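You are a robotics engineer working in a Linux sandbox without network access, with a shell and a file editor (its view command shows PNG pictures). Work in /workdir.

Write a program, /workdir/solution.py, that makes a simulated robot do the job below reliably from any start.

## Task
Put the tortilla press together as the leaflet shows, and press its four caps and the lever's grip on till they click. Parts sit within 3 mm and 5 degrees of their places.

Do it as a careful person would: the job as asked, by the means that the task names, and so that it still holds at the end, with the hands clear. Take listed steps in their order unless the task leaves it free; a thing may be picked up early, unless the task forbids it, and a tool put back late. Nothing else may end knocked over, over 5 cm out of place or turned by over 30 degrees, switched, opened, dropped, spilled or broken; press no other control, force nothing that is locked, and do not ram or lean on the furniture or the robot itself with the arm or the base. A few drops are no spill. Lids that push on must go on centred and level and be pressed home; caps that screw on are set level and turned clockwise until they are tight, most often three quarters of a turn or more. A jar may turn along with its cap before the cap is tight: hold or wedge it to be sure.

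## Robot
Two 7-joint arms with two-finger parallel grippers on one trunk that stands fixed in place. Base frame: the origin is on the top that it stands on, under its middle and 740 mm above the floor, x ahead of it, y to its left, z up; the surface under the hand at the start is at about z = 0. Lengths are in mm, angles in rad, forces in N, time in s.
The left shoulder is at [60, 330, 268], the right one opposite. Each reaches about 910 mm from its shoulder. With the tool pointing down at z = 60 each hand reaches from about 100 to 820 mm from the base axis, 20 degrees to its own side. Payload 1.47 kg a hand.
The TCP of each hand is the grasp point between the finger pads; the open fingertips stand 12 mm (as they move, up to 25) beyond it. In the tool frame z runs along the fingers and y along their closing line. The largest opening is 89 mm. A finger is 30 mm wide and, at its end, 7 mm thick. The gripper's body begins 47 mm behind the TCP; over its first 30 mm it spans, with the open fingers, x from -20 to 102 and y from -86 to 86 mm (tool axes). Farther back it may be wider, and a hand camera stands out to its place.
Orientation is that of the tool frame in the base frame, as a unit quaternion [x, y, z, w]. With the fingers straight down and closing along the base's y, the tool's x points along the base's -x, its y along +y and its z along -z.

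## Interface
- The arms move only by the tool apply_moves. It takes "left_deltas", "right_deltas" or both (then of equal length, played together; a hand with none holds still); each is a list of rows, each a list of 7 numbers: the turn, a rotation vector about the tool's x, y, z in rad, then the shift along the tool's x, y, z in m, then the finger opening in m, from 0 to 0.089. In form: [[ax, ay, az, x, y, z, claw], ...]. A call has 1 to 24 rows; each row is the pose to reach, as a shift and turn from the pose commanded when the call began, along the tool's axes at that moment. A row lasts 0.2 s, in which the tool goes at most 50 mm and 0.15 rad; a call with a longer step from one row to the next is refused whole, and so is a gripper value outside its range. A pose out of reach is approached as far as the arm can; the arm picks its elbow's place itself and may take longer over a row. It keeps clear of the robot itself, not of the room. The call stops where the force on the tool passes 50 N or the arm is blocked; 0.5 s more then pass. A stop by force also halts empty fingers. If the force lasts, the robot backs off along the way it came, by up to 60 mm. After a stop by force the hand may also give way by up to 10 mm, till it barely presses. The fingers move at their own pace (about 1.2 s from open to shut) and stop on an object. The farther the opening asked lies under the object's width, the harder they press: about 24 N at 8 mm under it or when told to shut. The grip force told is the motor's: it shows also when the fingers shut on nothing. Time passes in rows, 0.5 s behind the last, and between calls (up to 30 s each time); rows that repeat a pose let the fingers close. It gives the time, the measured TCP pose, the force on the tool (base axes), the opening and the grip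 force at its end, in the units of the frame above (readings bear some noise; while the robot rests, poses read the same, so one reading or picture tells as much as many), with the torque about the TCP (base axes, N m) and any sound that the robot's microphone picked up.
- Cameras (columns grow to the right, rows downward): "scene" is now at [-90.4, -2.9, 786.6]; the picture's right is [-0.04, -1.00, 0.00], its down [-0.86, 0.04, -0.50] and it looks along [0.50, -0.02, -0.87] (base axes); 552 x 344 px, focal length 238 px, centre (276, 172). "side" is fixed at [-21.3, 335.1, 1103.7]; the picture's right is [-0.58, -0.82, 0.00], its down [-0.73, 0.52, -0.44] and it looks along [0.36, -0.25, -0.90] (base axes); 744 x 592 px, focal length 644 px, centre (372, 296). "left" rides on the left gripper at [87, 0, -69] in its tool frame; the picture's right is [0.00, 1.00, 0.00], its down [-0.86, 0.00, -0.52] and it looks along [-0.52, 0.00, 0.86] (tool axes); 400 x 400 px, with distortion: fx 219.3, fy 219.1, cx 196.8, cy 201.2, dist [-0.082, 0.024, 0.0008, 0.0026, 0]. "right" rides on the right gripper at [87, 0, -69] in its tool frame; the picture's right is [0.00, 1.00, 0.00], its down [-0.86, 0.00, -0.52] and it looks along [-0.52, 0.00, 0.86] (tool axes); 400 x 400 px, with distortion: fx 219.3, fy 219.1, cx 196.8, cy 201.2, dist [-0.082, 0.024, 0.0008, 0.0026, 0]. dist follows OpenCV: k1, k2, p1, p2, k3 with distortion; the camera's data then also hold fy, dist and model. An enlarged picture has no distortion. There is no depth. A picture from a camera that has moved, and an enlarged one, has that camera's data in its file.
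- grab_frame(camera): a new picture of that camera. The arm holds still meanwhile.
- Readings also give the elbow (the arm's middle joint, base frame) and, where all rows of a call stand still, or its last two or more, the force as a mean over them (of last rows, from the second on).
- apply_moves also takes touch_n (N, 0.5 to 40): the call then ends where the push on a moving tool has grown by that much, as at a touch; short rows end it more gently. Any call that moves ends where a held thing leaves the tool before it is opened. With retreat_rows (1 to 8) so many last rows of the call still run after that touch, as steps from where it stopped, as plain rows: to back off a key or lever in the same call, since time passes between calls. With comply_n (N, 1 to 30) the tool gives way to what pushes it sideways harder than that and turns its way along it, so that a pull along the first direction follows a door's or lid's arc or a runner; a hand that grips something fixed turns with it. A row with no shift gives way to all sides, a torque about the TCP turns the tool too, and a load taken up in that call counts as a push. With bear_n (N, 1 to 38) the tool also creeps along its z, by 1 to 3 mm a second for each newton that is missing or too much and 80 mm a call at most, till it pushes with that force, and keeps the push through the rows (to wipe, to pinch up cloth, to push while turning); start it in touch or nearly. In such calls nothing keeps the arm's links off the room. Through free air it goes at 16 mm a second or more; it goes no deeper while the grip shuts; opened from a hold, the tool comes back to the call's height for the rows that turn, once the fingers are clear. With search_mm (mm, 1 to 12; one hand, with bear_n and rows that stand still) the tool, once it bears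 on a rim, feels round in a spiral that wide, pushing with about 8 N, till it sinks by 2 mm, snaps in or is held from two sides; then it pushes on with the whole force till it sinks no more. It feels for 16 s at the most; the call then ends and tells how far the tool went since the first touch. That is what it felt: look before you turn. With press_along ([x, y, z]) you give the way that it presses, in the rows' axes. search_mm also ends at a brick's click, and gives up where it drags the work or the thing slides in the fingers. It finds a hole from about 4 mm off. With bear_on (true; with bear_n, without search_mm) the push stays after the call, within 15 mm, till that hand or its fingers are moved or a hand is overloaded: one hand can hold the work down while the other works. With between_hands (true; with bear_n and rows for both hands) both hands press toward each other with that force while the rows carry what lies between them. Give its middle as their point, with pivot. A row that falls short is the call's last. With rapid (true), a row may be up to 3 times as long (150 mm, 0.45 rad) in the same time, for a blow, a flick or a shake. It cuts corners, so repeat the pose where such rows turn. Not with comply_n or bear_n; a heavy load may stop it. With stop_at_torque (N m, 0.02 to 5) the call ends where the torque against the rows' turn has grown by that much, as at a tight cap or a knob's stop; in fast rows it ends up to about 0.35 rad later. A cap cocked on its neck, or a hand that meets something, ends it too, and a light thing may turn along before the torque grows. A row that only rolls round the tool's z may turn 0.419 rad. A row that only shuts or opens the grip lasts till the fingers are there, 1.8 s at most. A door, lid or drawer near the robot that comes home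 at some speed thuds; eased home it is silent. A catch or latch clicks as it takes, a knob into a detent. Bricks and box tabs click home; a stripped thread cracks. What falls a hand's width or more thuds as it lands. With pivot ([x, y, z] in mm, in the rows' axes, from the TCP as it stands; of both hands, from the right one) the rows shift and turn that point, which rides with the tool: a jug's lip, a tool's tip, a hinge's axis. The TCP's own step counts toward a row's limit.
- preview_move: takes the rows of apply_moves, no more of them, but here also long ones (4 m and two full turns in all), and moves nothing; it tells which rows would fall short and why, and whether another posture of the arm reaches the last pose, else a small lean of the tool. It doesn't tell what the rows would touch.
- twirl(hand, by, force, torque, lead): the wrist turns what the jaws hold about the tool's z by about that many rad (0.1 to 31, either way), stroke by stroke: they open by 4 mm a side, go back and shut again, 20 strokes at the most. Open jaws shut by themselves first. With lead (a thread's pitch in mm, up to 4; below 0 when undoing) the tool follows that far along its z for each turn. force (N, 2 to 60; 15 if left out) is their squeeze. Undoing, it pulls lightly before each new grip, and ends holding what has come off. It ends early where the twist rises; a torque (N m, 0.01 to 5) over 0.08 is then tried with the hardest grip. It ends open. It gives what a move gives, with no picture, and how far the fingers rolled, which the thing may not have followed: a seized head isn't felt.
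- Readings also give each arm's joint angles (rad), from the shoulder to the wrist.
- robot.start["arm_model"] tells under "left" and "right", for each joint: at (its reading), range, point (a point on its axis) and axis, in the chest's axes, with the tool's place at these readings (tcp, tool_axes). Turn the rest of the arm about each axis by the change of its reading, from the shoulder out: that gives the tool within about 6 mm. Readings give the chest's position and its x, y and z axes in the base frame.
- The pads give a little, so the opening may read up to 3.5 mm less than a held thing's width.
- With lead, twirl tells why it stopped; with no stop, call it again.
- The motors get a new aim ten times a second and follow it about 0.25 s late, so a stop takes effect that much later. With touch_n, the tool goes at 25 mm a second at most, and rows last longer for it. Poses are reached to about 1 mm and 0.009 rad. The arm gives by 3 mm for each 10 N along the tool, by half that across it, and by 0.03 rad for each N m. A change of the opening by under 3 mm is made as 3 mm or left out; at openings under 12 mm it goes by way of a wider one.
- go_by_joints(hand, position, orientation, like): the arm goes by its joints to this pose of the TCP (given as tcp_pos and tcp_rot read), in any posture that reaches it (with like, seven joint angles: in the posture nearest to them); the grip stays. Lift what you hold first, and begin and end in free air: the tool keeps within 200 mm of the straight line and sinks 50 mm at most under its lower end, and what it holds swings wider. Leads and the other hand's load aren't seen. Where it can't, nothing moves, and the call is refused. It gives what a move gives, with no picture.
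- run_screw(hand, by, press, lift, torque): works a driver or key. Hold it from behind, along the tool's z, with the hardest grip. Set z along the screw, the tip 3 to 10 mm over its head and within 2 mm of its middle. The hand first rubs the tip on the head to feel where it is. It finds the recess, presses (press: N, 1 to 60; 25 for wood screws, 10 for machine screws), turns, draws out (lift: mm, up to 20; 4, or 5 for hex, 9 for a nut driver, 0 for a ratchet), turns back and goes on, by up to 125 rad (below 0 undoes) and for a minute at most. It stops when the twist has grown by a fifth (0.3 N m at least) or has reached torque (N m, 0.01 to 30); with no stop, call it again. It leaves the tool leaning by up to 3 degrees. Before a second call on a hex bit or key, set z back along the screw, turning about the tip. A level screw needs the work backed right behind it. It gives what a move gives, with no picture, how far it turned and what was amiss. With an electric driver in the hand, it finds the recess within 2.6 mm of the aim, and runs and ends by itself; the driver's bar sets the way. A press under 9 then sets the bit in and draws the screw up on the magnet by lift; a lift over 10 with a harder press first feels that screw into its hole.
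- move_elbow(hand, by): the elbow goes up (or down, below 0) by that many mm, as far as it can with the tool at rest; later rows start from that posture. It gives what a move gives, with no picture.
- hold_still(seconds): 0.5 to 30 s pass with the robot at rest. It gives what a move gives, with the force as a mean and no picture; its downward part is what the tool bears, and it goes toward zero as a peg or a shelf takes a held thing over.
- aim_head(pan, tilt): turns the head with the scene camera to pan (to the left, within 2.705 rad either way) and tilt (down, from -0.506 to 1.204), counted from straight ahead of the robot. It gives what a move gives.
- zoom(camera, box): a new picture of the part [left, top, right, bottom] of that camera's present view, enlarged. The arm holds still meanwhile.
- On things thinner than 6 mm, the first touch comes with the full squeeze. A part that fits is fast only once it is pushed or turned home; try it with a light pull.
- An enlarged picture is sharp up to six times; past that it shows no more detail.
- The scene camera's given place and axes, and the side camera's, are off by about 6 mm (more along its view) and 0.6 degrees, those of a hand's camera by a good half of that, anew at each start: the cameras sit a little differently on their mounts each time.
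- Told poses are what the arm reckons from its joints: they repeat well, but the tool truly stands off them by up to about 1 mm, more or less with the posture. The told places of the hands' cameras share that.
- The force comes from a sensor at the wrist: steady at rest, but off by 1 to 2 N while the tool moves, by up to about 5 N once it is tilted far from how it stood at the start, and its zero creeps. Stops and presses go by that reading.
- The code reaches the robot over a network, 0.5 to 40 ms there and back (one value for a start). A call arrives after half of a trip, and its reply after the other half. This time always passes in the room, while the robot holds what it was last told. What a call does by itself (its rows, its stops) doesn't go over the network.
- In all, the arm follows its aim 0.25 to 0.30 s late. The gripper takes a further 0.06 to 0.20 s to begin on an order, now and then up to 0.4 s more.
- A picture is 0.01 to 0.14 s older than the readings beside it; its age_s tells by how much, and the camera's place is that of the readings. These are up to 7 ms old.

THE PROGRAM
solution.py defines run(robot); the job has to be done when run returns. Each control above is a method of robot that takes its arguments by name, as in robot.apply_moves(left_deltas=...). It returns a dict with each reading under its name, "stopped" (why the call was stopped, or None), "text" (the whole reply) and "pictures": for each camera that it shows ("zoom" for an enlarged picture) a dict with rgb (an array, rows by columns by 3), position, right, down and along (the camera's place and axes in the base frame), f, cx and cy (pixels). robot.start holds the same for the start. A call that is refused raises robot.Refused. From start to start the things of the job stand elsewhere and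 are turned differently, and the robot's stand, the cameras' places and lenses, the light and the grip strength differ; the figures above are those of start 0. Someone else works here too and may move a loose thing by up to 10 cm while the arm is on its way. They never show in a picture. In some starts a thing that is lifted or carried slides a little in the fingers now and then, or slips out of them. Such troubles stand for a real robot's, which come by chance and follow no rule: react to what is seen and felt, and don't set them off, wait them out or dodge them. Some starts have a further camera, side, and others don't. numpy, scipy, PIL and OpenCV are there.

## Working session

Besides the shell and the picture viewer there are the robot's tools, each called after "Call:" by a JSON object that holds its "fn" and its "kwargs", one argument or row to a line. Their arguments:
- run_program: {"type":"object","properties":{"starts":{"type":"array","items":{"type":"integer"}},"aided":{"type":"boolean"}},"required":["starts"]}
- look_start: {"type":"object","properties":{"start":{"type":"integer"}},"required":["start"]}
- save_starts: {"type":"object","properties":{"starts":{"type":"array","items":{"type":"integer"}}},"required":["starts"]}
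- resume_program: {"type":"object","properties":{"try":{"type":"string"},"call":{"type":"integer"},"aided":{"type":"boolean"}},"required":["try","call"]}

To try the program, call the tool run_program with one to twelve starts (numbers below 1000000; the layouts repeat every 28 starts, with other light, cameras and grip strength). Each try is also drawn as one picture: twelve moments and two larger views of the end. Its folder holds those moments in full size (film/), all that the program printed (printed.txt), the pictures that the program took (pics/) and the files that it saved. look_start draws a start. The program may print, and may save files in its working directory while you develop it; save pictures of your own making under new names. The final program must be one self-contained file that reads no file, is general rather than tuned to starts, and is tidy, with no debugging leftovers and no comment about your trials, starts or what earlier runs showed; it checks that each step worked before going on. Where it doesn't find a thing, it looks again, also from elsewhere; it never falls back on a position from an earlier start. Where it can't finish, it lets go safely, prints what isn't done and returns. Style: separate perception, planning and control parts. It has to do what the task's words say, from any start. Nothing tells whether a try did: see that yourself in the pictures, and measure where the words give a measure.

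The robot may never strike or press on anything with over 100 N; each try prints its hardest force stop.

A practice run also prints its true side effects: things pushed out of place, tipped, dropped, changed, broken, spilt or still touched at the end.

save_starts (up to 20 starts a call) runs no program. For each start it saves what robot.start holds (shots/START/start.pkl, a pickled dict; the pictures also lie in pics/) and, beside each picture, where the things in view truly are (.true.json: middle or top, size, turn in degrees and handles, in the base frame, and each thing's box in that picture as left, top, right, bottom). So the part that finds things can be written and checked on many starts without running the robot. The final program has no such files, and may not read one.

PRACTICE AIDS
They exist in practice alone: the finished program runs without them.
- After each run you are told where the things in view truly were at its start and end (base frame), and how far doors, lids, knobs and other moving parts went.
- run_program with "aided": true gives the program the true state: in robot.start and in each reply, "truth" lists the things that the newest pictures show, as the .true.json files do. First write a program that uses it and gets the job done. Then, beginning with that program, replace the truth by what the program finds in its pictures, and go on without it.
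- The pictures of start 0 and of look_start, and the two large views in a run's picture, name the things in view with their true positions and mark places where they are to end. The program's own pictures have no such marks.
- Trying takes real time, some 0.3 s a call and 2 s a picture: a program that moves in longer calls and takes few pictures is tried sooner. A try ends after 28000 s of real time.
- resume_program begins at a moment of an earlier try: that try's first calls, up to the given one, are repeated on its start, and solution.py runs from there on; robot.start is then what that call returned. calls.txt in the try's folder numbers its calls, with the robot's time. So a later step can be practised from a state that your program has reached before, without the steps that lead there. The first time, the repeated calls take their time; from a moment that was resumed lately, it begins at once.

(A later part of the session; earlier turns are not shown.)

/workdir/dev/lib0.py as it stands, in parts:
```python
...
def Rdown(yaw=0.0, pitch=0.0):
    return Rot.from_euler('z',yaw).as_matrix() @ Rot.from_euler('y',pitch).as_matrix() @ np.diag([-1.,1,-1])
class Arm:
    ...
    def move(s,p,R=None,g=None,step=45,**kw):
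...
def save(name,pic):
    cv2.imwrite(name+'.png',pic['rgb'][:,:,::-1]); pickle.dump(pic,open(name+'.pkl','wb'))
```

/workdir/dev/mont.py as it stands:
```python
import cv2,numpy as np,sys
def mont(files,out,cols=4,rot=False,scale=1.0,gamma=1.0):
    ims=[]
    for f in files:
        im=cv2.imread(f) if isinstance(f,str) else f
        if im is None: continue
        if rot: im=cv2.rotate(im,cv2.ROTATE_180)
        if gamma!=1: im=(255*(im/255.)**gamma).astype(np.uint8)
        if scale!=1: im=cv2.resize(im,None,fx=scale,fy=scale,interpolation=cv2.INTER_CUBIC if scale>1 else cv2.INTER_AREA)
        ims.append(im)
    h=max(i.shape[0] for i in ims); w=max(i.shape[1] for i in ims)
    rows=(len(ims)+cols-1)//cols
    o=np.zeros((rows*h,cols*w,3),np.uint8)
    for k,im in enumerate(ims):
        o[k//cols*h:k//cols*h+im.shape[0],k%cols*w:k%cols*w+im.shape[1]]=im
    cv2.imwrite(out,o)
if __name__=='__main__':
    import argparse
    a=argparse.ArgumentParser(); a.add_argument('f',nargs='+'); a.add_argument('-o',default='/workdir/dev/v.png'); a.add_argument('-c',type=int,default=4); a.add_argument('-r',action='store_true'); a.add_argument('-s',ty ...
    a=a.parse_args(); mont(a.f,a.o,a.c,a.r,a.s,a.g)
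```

View /workdir/dev/v.png

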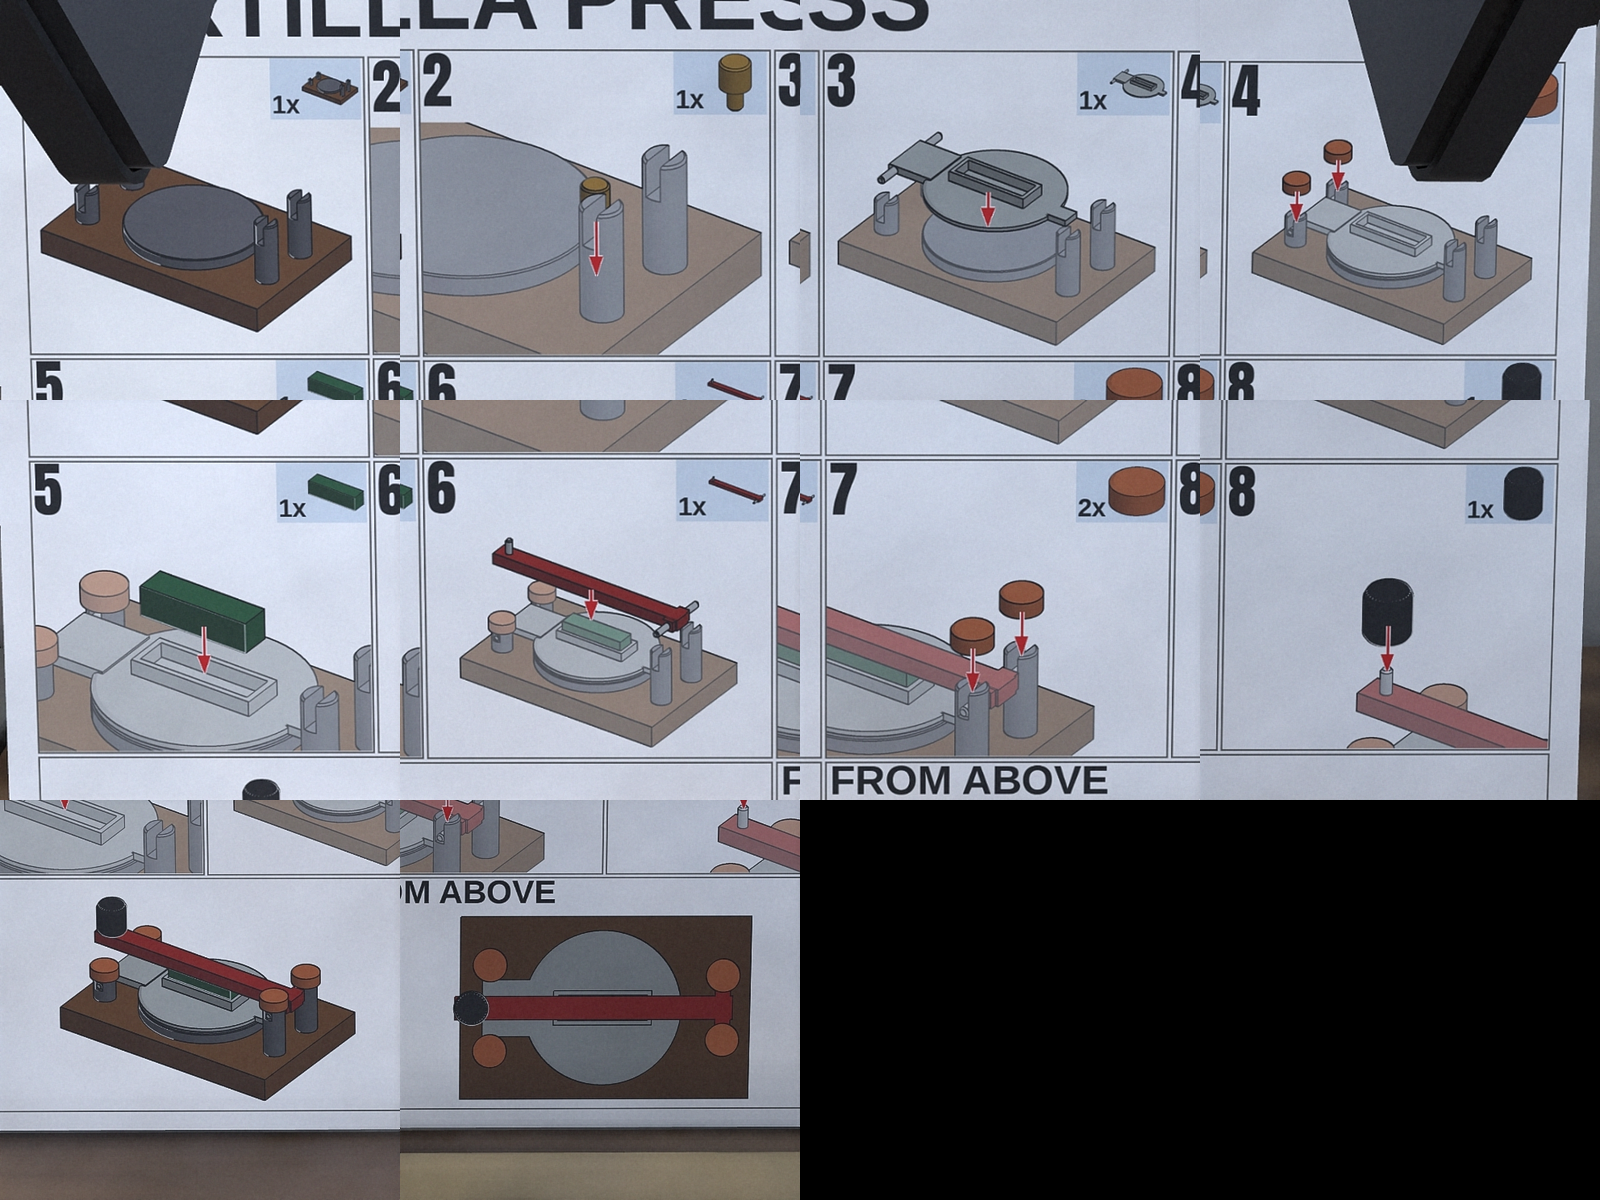

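View /workdir/dev/v2.png

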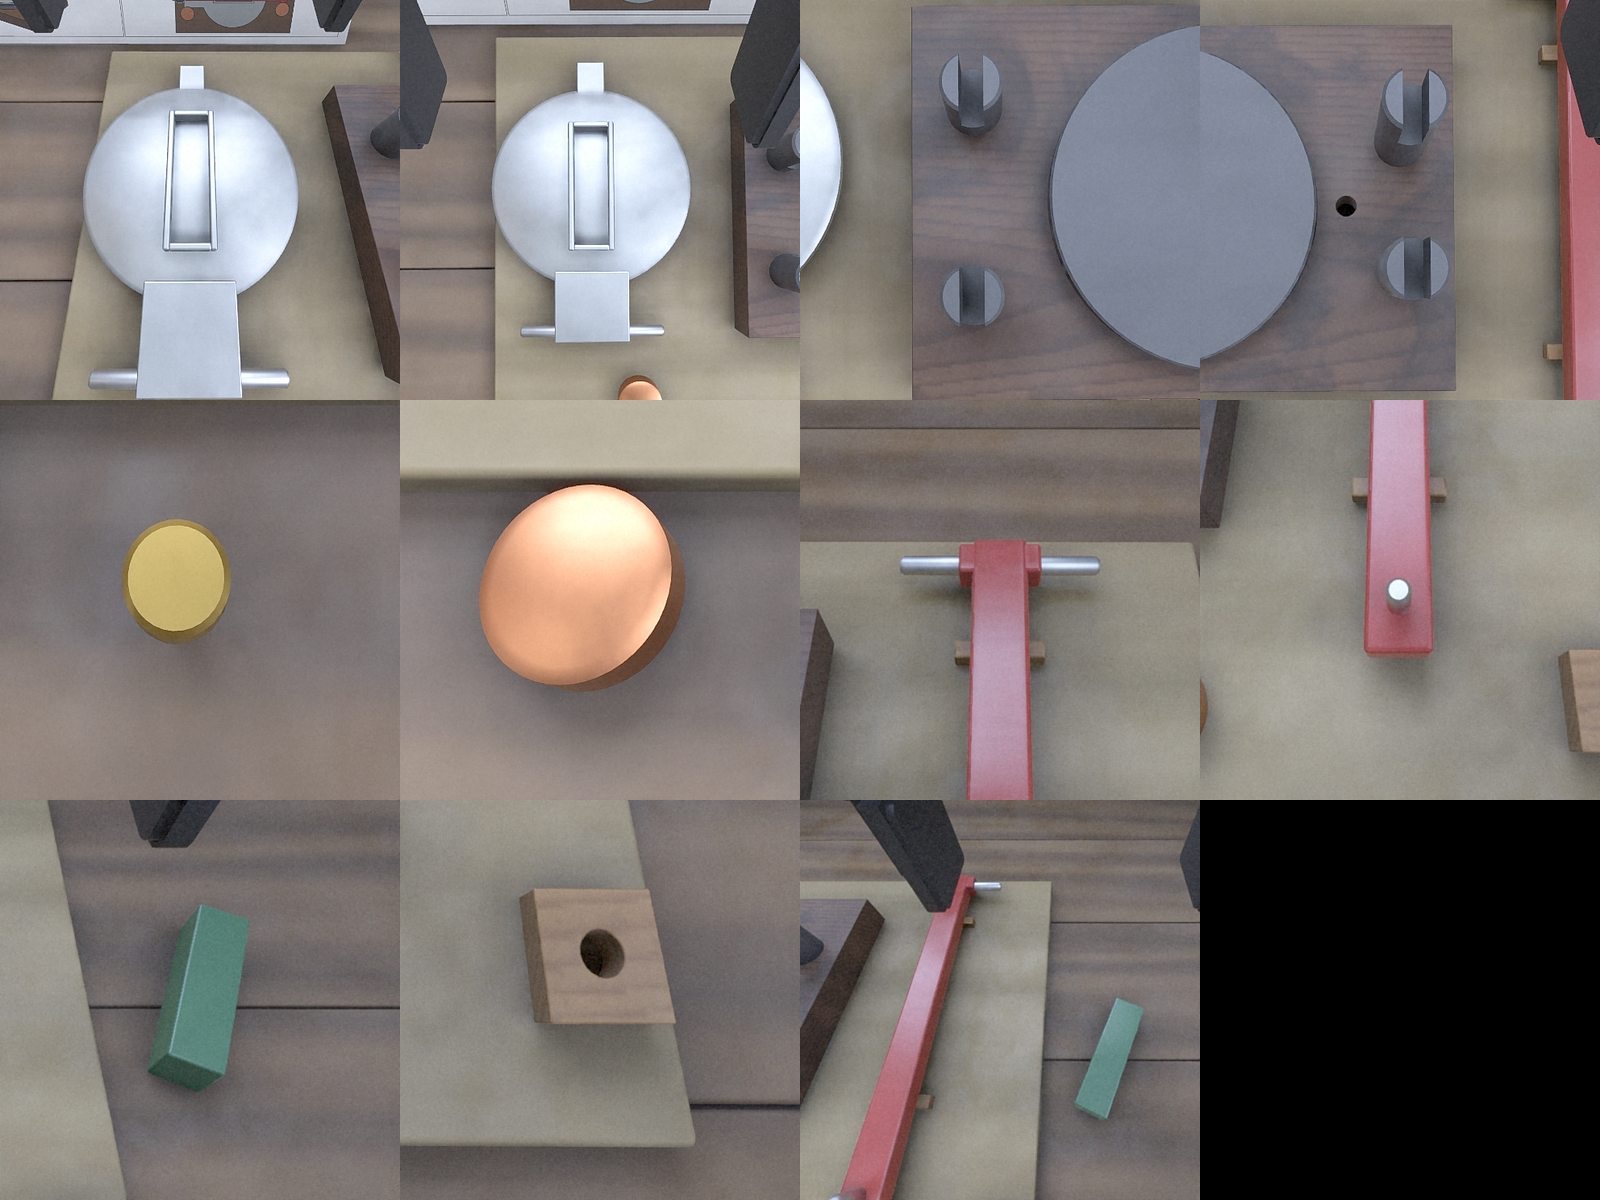

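```bash
cd /workdir; grep -E "^---|post cap" dev/tab.txt | awk '/^---/{s=$2;next} {if ($10!=0) print s,$0}'; python3 dev/mont.py shots/{0..13}/pics/000_scene.png -c 3 -g 0.8; python3 dev/mont.py shots/{14..27}/pics/000_scene.png -c 3 -g 0.8 -o dev/v2.png
```

```text
2    post cap       [254.0, -269.0, 14.0] [31.0, 31.0, 14.0] -21.0 29 [-2.0, 30.0] 
7    post cap       [184.0, 55.0, 15.0] [31.0, 31.0, 14.0] 171.0 36 [-1.0, 31.0] 
8    post cap       [182.0, 52.0, 14.0] [31.0, 31.0, 14.0] 143.0 31 [-3.0, 31.0] 
8    post cap       [176.0, -199.0, 13.0] [31.0, 31.0, 14.0] 150.0 23 [-2.0, 27.0] 
11    post cap       [126.0, -79.0, 15.0] [31.0, 31.0, 14.0] -103.0 38 [-3.0, 32.0] 
11    post cap       [124.0, 73.0, 15.0] [31.0, 31.0, 14.0] 107.0 38 [-3.0, 33.0] 
13    post cap       [178.0, -202.0, 13.0] [31.0, 31.0, 14.0] -164.0 26 [-2.0, 27.0] 
14    post cap       [181.0, -145.0, 14.0] [31.0, 31.0, 14.0] 169.0 29 [-1.0, 29.0] 
16    post cap       [179.0, -61.0, 14.0] [31.0, 31.0, 14.0] 85.0 32 [-1.0, 29.0] 
17    post cap       [128.0, -180.0, 13.0] [31.0, 31.0, 14.0] 52.0 27 [-3.0, 29.0] 
19    post cap       [150.0, 155.0, 7.0] [31.0, 31.0, 14.0] 167.0 180 [0.0, 14.0] 
21    post cap       [177.0, -139.0, 14.0] [31.0, 31.0, 14.0] 101.0 31 [-2.0, 29.0] 
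27    post cap       [183.0, -266.0, 14.0] [31.0, 31.0, 14.0] 125.0 34 [-4.0, 32.0] 
```

View /workdir/dev/v.png

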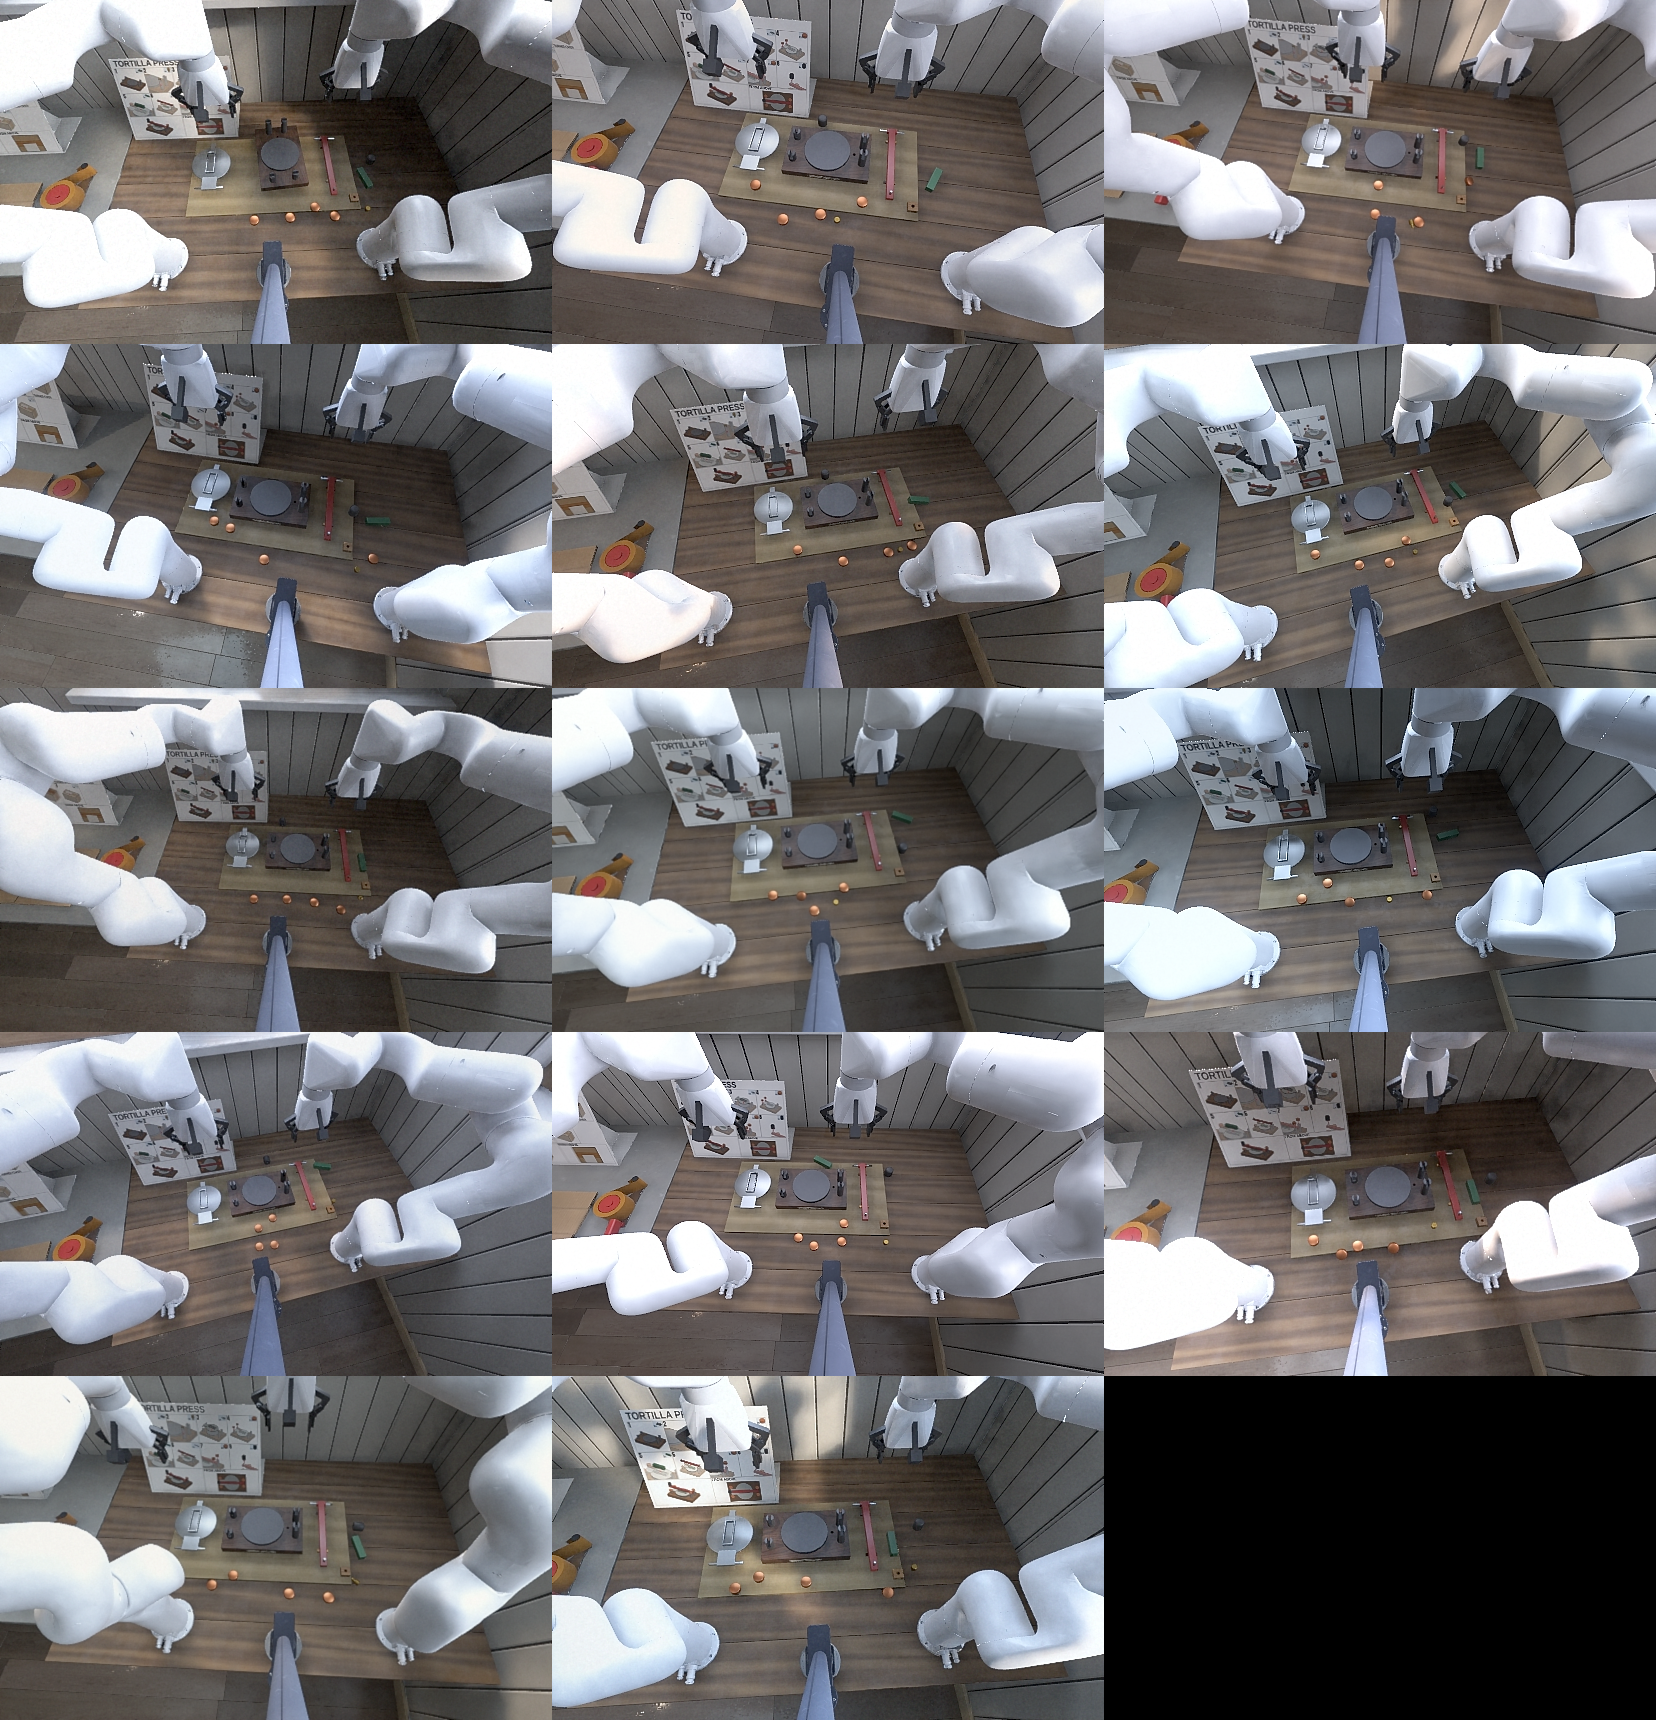

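View /workdir/dev/v2.png

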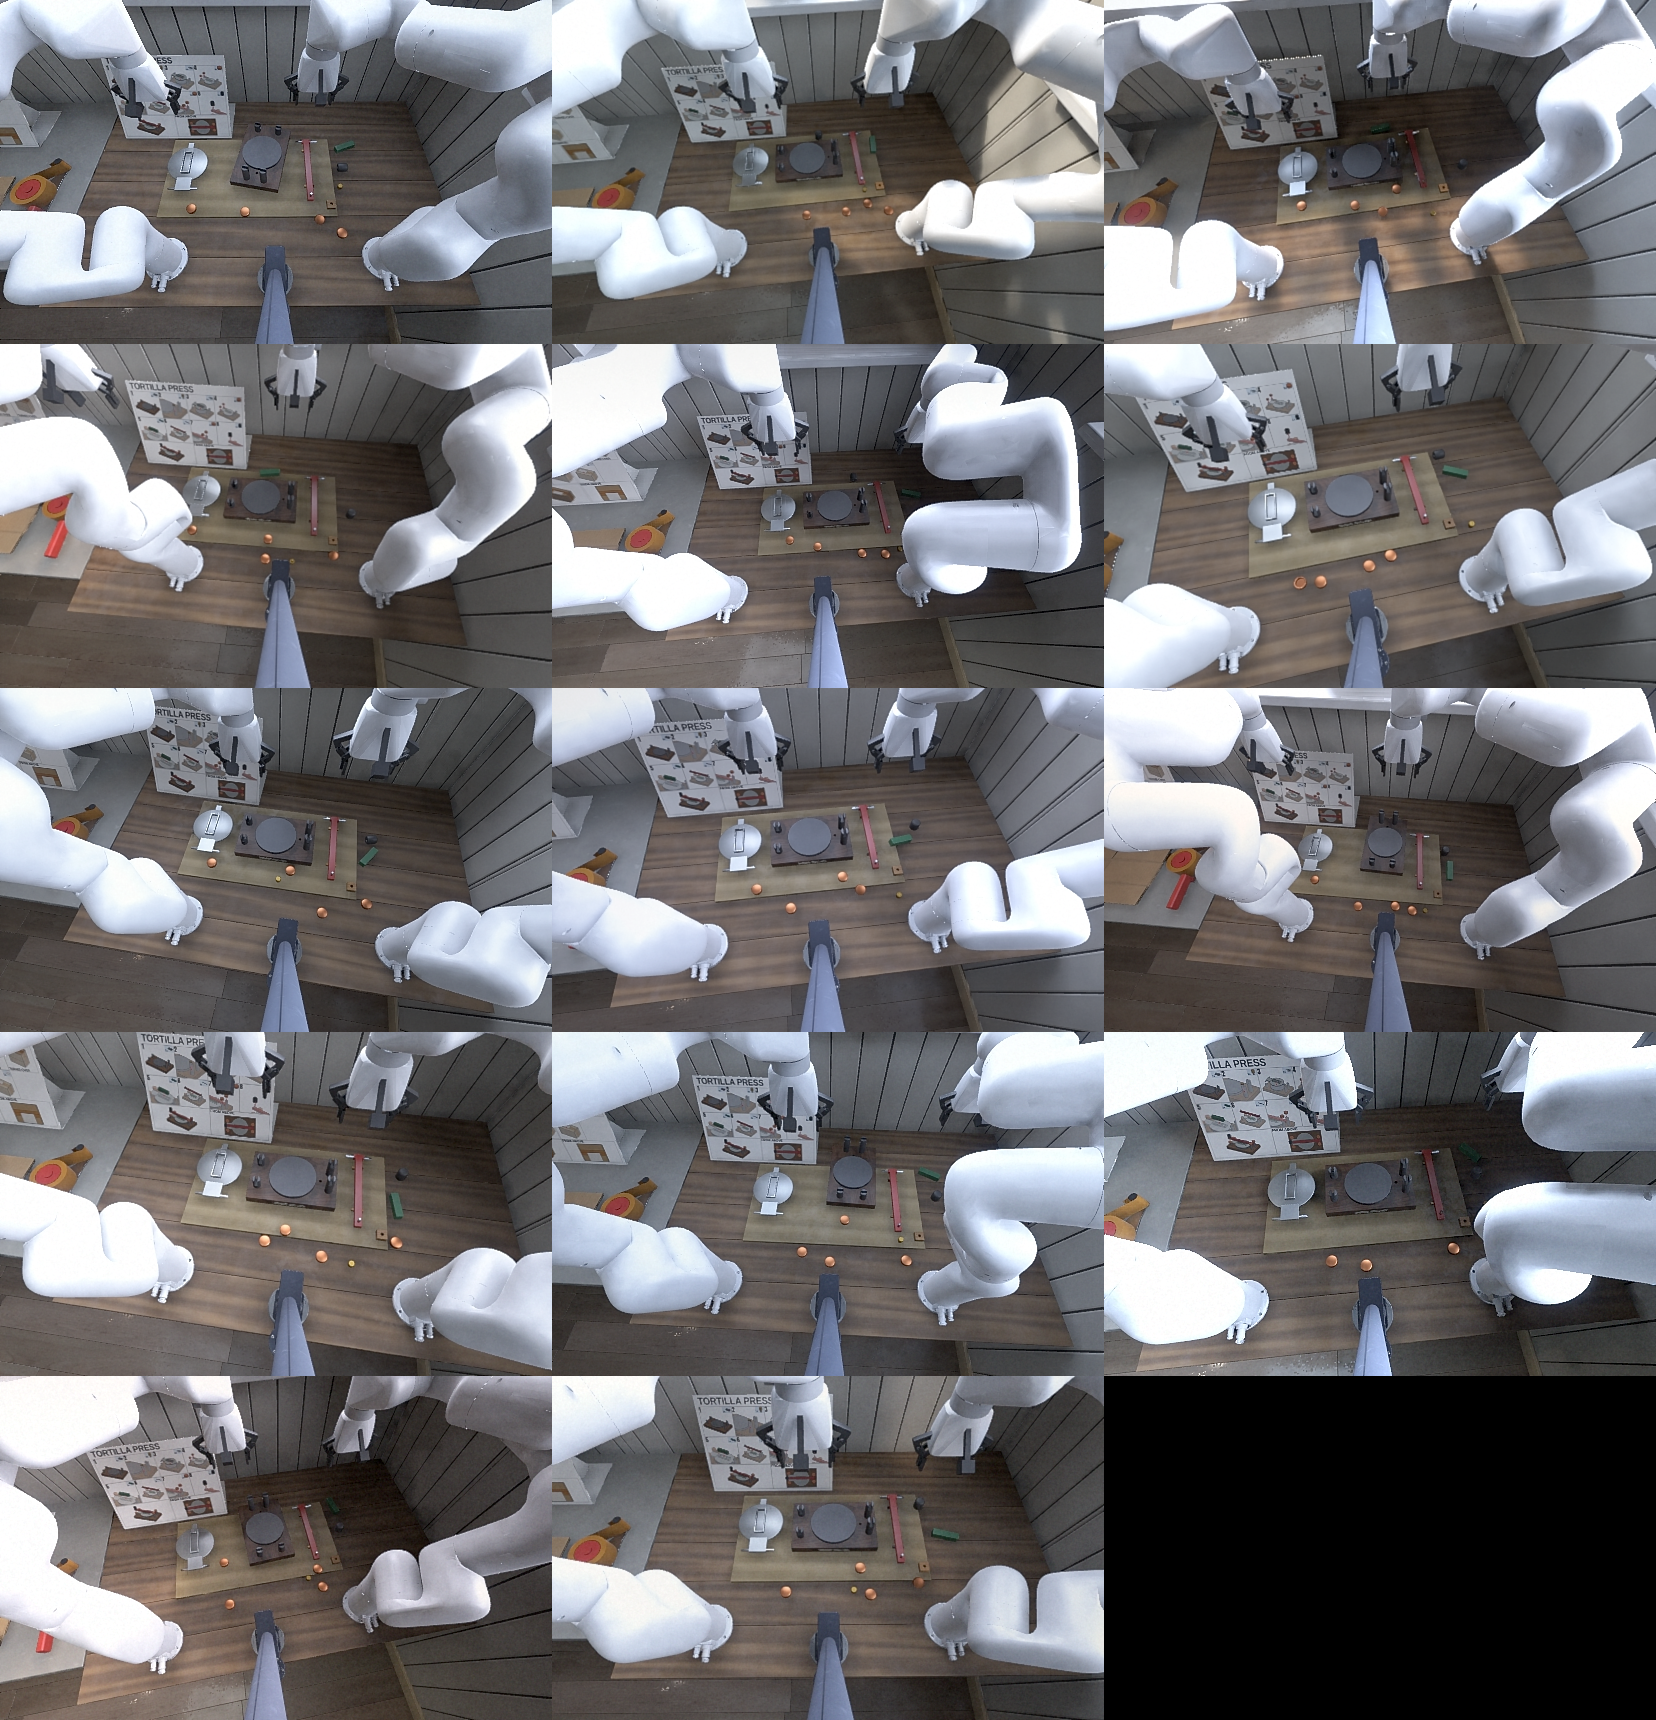

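```bash
cd /workdir
cat > dev/walls.py <<'E'
import pickle,numpy as np,cv2,json,sys
def top(p,x0,x1,y0,y1,z=0,res=2.0):
    xs=np.arange(x1,x0,-res); ys=np.arange(y1,y0,-res)
    X,Y=np.meshgrid(xs,ys,indexing='ij'); P=np.stack([X,Y,np.full_like(X,z)],-1)-p['position']
    zz=P@p['along']; u=p['cx']+p['f']*(P@p['right'])/zz; v=p['cy']+p['f']*(P@p['down'])/zz
    return cv2.remap(p['rgb'],u.astype('f4'),v.astype('f4'),cv2.INTER_CUBIC)
ims=[]
for s in (1,4,2,9,3,11,21,17):
    d=pickle.load(open(f'shots/{s}/start.pkl','rb'))
    b=[t for t in json.load(open(f'shots/{s}/pics/000_scene.true.json'))['things'] if t['name']=='press board'][0]['centre']
    im=top(d['pictures']['scene'],b[0]-400,b[0]+500,b[1]-800,b[1]+200,0,2.5)[:,:,::-1]
    im=(255*(im/255.)**0.6).astype('u1')
    for k in range(0,400,40): cv2.line(im,(k,0),(k,360),(0,255,0) if k==80 else (90,90,0),1); cv2.line(im,(0,k),(400,k),(0,255,0) if k==200 else (90,90,0),1)
    ims.append(im)
cv2.imwrite('dev/v.png',np.vstack([np.hstack(ims[:4]),np.hstack(ims[4:])]))
E
python3 dev/walls.py
```

```text
(no output)
```

View /workdir/dev/v.png

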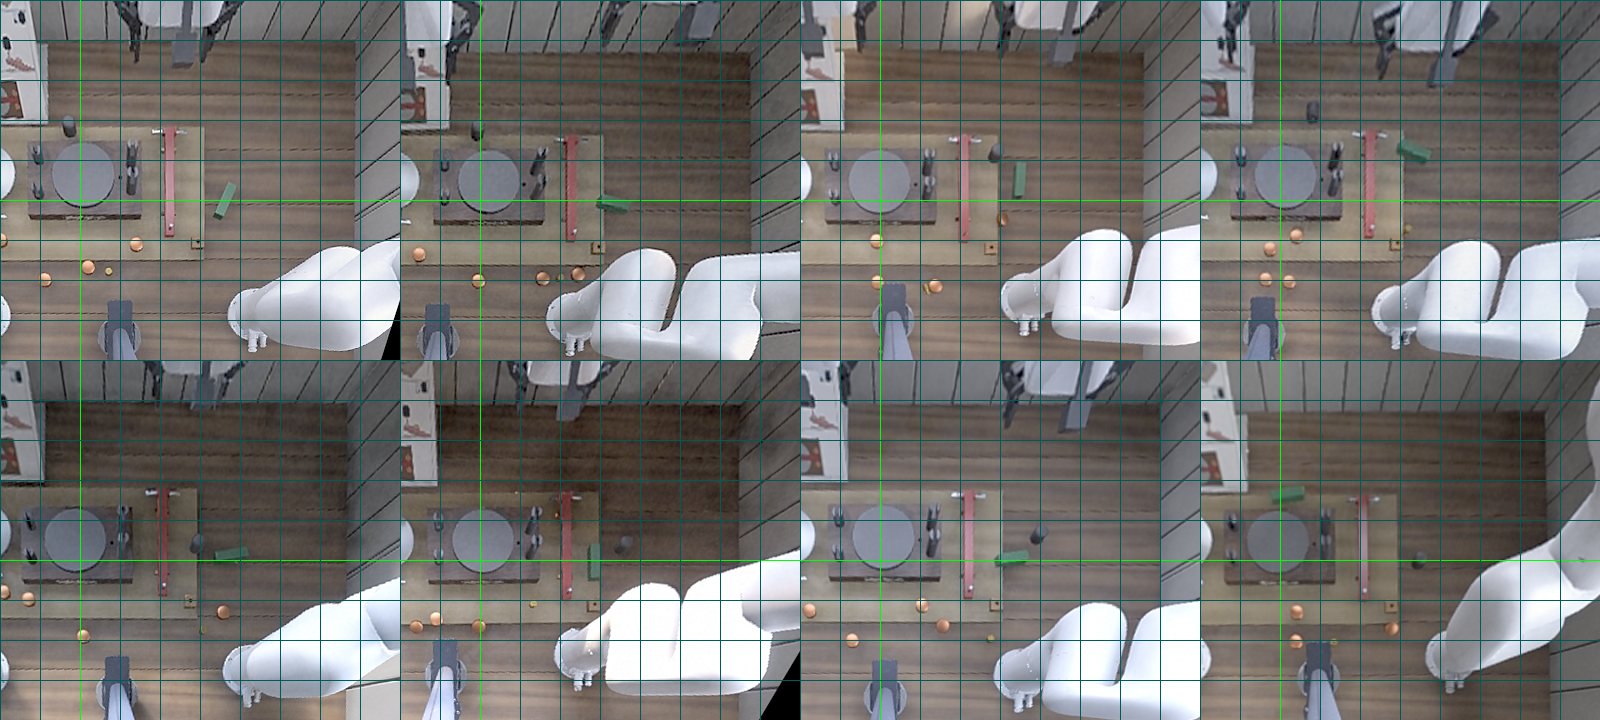

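```bash
cd /workdir; cat > dev/kin.py <<'E'
class Kin:
    def __init__(s,start,h):
        m=start['arm_model'][h]; c=np.array(start['chest position']); A=np.array(start['chest axes']).T
        s.at=np.array(m['at']); s.rng=np.array(m['range']); s.pt=np.array(m['point'])@A.T+c; s.ax=np.array(m['axis'])@A.T
        s.ax/=np.linalg.norm(s.ax,axis=1)[:,None]
        s.tcp=A@np.array(m['tcp'])+c; s.R0=Rot.from_matrix(A@np.array(m['tool_axes']).T).as_matrix()
    def fk(s,q):
        R=np.eye(3); t=np.zeros(3); P=[];A=[]
        for i in range(7):
            P.append(R@s.pt[i]+t); A.append(R@s.ax[i])
            Ri=Rot.from_rotvec(s.ax[i]*(q[i]-s.at[i])).as_matrix()
            t=t+R@(s.pt[i]-Ri@s.pt[i]); R=R@Ri
        return R@s.tcp+t,R@s.R0,np.array(P),np.array(A)
    def ik(s,p,R,q0,w=np.array([1,1,1e-3,1,1,1,1.])):
        q=np.array(q0,float)
        for it in range(200):
            t,Rq,P,A=s.fk(q)
            e=np.r_[(p-t)/300,Rot.from_matrix(R@Rq.T).as_rotvec()]
            if np.linalg.norm(e)<1e-5: break
            J=np.r_[np.cross(A,t-P).T/300,A.T]*w
            d=w*(J.T@np.linalg.solve(J@J.T+1e-4*np.eye(6),e)); d*=min(1,0.3/np.abs(d).max())
            q=np.clip(q+d,s.rng[:,0],s.rng[:,1])
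        return q,np.linalg.norm(e)
E
cat dev/lib0.py dev/kin.py > solution.py; cat >> solution.py <<'E'
def show(r,h): print('   ',r['t'],r[h+'_tcp_pos'],r[h+'_joint angles'],r[h+'_elbow'],r[h+'_grip_width'],r[h+'_force'],r['stopped'])
def run(robot):
    L=Arm(robot,'left'); R=Arm(robot,'right'); K=Kin(robot.start,'right')
    print('zero',[np.round(x,2) for x in K.fk(np.zeros(7))])
    print('zeroL',[np.round(x,2) for x in Kin(robot.start,'left').fk(np.zeros(7))])
    for i,(pan,tilt) in enumerate([(-1.3,0.4),(-0.6,0.3),(0.2,0.5),(0,1.2)]):
        robot.aim_head(pan=pan,tilt=tilt); save(f'h{i}',robot.grab_frame(camera='scene')['pictures']['scene'])
    def go(p,Rm,q3=0.0,q7=None):
        p=np.array(p,float); q0=np.array(R.last['right_joint angles']); q0[2]=q3
        if q7 is not None: q0[6]=q7
        q,e=K.ik(p,Rm,q0); print('go',p,np.round(q,3),e)
        try:
            r=robot.go_by_joints(hand='right',position=list(p),orientation=list(Rot.from_matrix(Rm).as_quat()),like=list(q))
        except robot.Refused as ex:
            print('refused',ex); return
        R.p=p;R.R=Rm;R.last=r; show(r,'right'); return r
    r=go([330,-330,300],Rdown(0.5)); print(r['text'])
    for z in (250,200,150): show(R.move([330,-330,z]),'right')
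    r=robot.preview_move(right_deltas=[[0,0,0,0.25,0,0.1,0.089]]); print(r['text']); print([k for k in r])
    r=robot.preview_move(right_deltas=[[0,0,0,0,0,0.02,0.089]]); print(r['text'])
    for g in (89,70,50,35,20,10,0):
        R.move([430,-330,45],g=g/1000); r=robot.apply_moves(right_deltas=[[0,0,0,0,0,0,g/1000]])
        r=robot.apply_moves(right_deltas=[[0,0,0,0,0,0.005*(i+1),g/1000] for i in range(8)],touch_n=3); show(r,'right')
        r=robot.hold_still(seconds=0.5); show(r,'right')
        R.p=np.array(r['right_tcp_pos'])
    print(r['text'])
    R.move([430,-330,250],g=0.089)
    go([330,-100,250],Rdown(2.5),q7=0.)
    show(R.move([330,0,250]),'right');show(R.move([200,0,250]),'right');show(R.move([330,-200,250]),'right')
E
```

```text
(no output)
```

Call:
{"fn": "run_program", "kwargs": {
  "starts": [1],
  "aided": true
}}

```text
start 1: the program ran to its end; ended at 60 s after 47 calls; force stops 0; side effects: none; picture: runs/006_start1/film.png
truly, at the start (base frame, mm): press base middle [372.0, 79.0, 61.0], turned -90.0 degrees; thickness pin middle [161.0, 25.0, 14.0], turned 64.0 degrees; press leaf middle [383.0, 318.0, 31.0], turned 0.0 degrees; wear block middle [333.0, -257.0, 11.0], turned -24.0 degrees; press lever middle [369.0, -120.0, 36.0], turned 0.0 degrees; post cap middle [226.0, -42.0, 19.0], turned 65.0 degrees; post cap middle [175.0, 75.0, 7.0], turned 120.0 degrees; post cap middle [237.0, 284.0, 19.0], turned -142.0 degrees; post cap middle [145.0, 181.0, 7.0], turned -169.0 degrees; lever grip middle [499.0, 116.0, 30.0], turned -179.0 degrees; press board middle [352.0, 92.0, 14.0], turned -90.0 degrees; leaflet middle [622.0, 382.0, 133.0], turned -90.0 degrees
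truly, at the end (base frame, mm): press base middle [372.0, 79.0, 61.0], turned -90.0 degrees; thickness pin middle [161.0, 25.0, 14.0], turned 64.0 degrees; press leaf middle [383.0, 318.0, 31.0], turned 0.0 degrees; wear block middle [333.0, -257.0, 11.0], turned -24.0 degrees; press lever middle [369.0, -120.0, 36.0], turned 0.0 degrees; post cap middle [226.0, -42.0, 19.0], turned 65.0 degrees; post cap middle [175.0, 75.0, 7.0], turned 120.0 degrees; post cap middle [237.0, 284.0, 19.0], turned -142.0 degrees; post cap middle [145.0, 181.0, 7.0], turned -169.0 degrees; lever grip middle [499.0, 116.0, 30.0], turned -179.0 degrees; leaflet middle [622.0, 382.0, 133.0], turned -90.0 degrees; press board middle [352.0, 92.0, 14.0], turned -90.0 degrees
the row's line, as far along as the tool got
    40.6 [430.1, -330.1, 26.0] [1.813, -0.391, -1.88, 2.585, -0.939, 0.572, -2.761] [139.0, -441.0, 533.0] 9.7 [0.3, -0.3, 0.8] None
right -> [ 430. -330.   45.] [428.9, -328.1, 44.6] None []
    44.5 [430.3, -329.6, 24.9] [1.824, -0.394, -1.892, 2.583, -0.944, 0.572, -2.756] [140.0, -442.0, 532.1] 0.0 [0.0, -0.5, 1.4] stopped in row 6 (right hand): the force on the tool changed by as much as was asked; the commanded pose now lies on the row's line, as far along as the tool got
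    45.5 [430.1, -329.7, 24.9] [1.822, -0.394, -1.89, 2.585, -0.946, 0.571, -2.756] [140.1, -441.0, 532.1] 0.0 [0.4, 0.0, 1.3] None
t: 45.5
left_tcp_pos: [371.0, 277.6, 345.6]
left_tcp_rot: [-0.001, 1.0, 0.003, 0.001]
left_force: [0.1, 0.2, 0.2]
left_mean force: [0.16, 0.1, 0.18]
left_ft_torque: [-0.03, 0.01, 0.01]
left_grip_width: 88.9
left_grasp_force: 0.2
left_joint angles: [1.4, -0.908, -0.733, 2.162, -0.567, 1.716, -2.337]
left_elbow: [59.0, 540.0, 479.0]
right_tcp_pos: [430.1, -329.7, 24.9]
right_tcp_rot: [-0.176, 0.983, -0.047, 0.018]
right_force: [0.4, 0.0, 1.3]
right_mean force: [0.38, -0.06, 1.21]
right_ft_torque: [0.09, 0.0, 0.0]
right_grip_width: 0.0
right_grasp_force: 22.7
right_joint angles: [1.822, -0.394, -1.89, 2.585, -0.946, 0.571, -2.756]
right_elbow: [140.1, -441.0, 532.1]
chest position: [-0.0, -0.1, 268.1]
chest axes: [[1.0, 0.0, 0.0], [0.0, 1.0, 0.0], [0.0, 0.0, 1.0]]
head pan, tilt: [0.002, 1.201]
hardest press of base, trunk or arm so far: 103 N
stops so far: 5
right -> [ 430. -330.  250.] [423.5, -320.1, 131.3] stopped in row 5 (right hand): the arm was blocked (forearm on something outside); the commanded pose is now the measured one []
go [ 330. -100.  250.] [ 0.706 -0.404 -0.     2.373 -0.     1.173  1.347] 6.388199060755182e-09
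    53.2 [330.0, -99.7, 250.2] [0.651, -0.401, 0.047, 2.368, 0.021, 1.178, 1.326] [5.9, -368.0, 558.2] 88.9 [-0.4, -0.3, 0.1] None
right -> [330.   0. 250.] [330.3, -0.8, 249.6] None []
    55.2 [330.3, -0.8, 249.6] [0.696, -0.159, 0.175, 2.147, 0.031, 1.155, 1.494] [58.0, -320.1, 566.0] 88.9 [-0.3, 0.0, 0.3] None
right -> [200.   0. 250.] [200.9, 0.1, 249.9] None []
    57.2 [200.9, 0.1, 249.9] [0.843, -0.408, 0.286, 2.36, 0.119, 1.178, 1.703] [2.0, -372.1, 557.1] 88.9 [-0.3, -0.5, 0.1] None
right -> [ 330. -200.  250.] [330.0, -199.3, 249.8] None []
    59.8 [330.0, -199.3, 249.8] [0.62, -0.618, -0.138, 2.522, -0.087, 1.232, 1.178] [-38.9, -410.0, 536.9] 88.9 [-0.1, -0.1, -0.2] None
```

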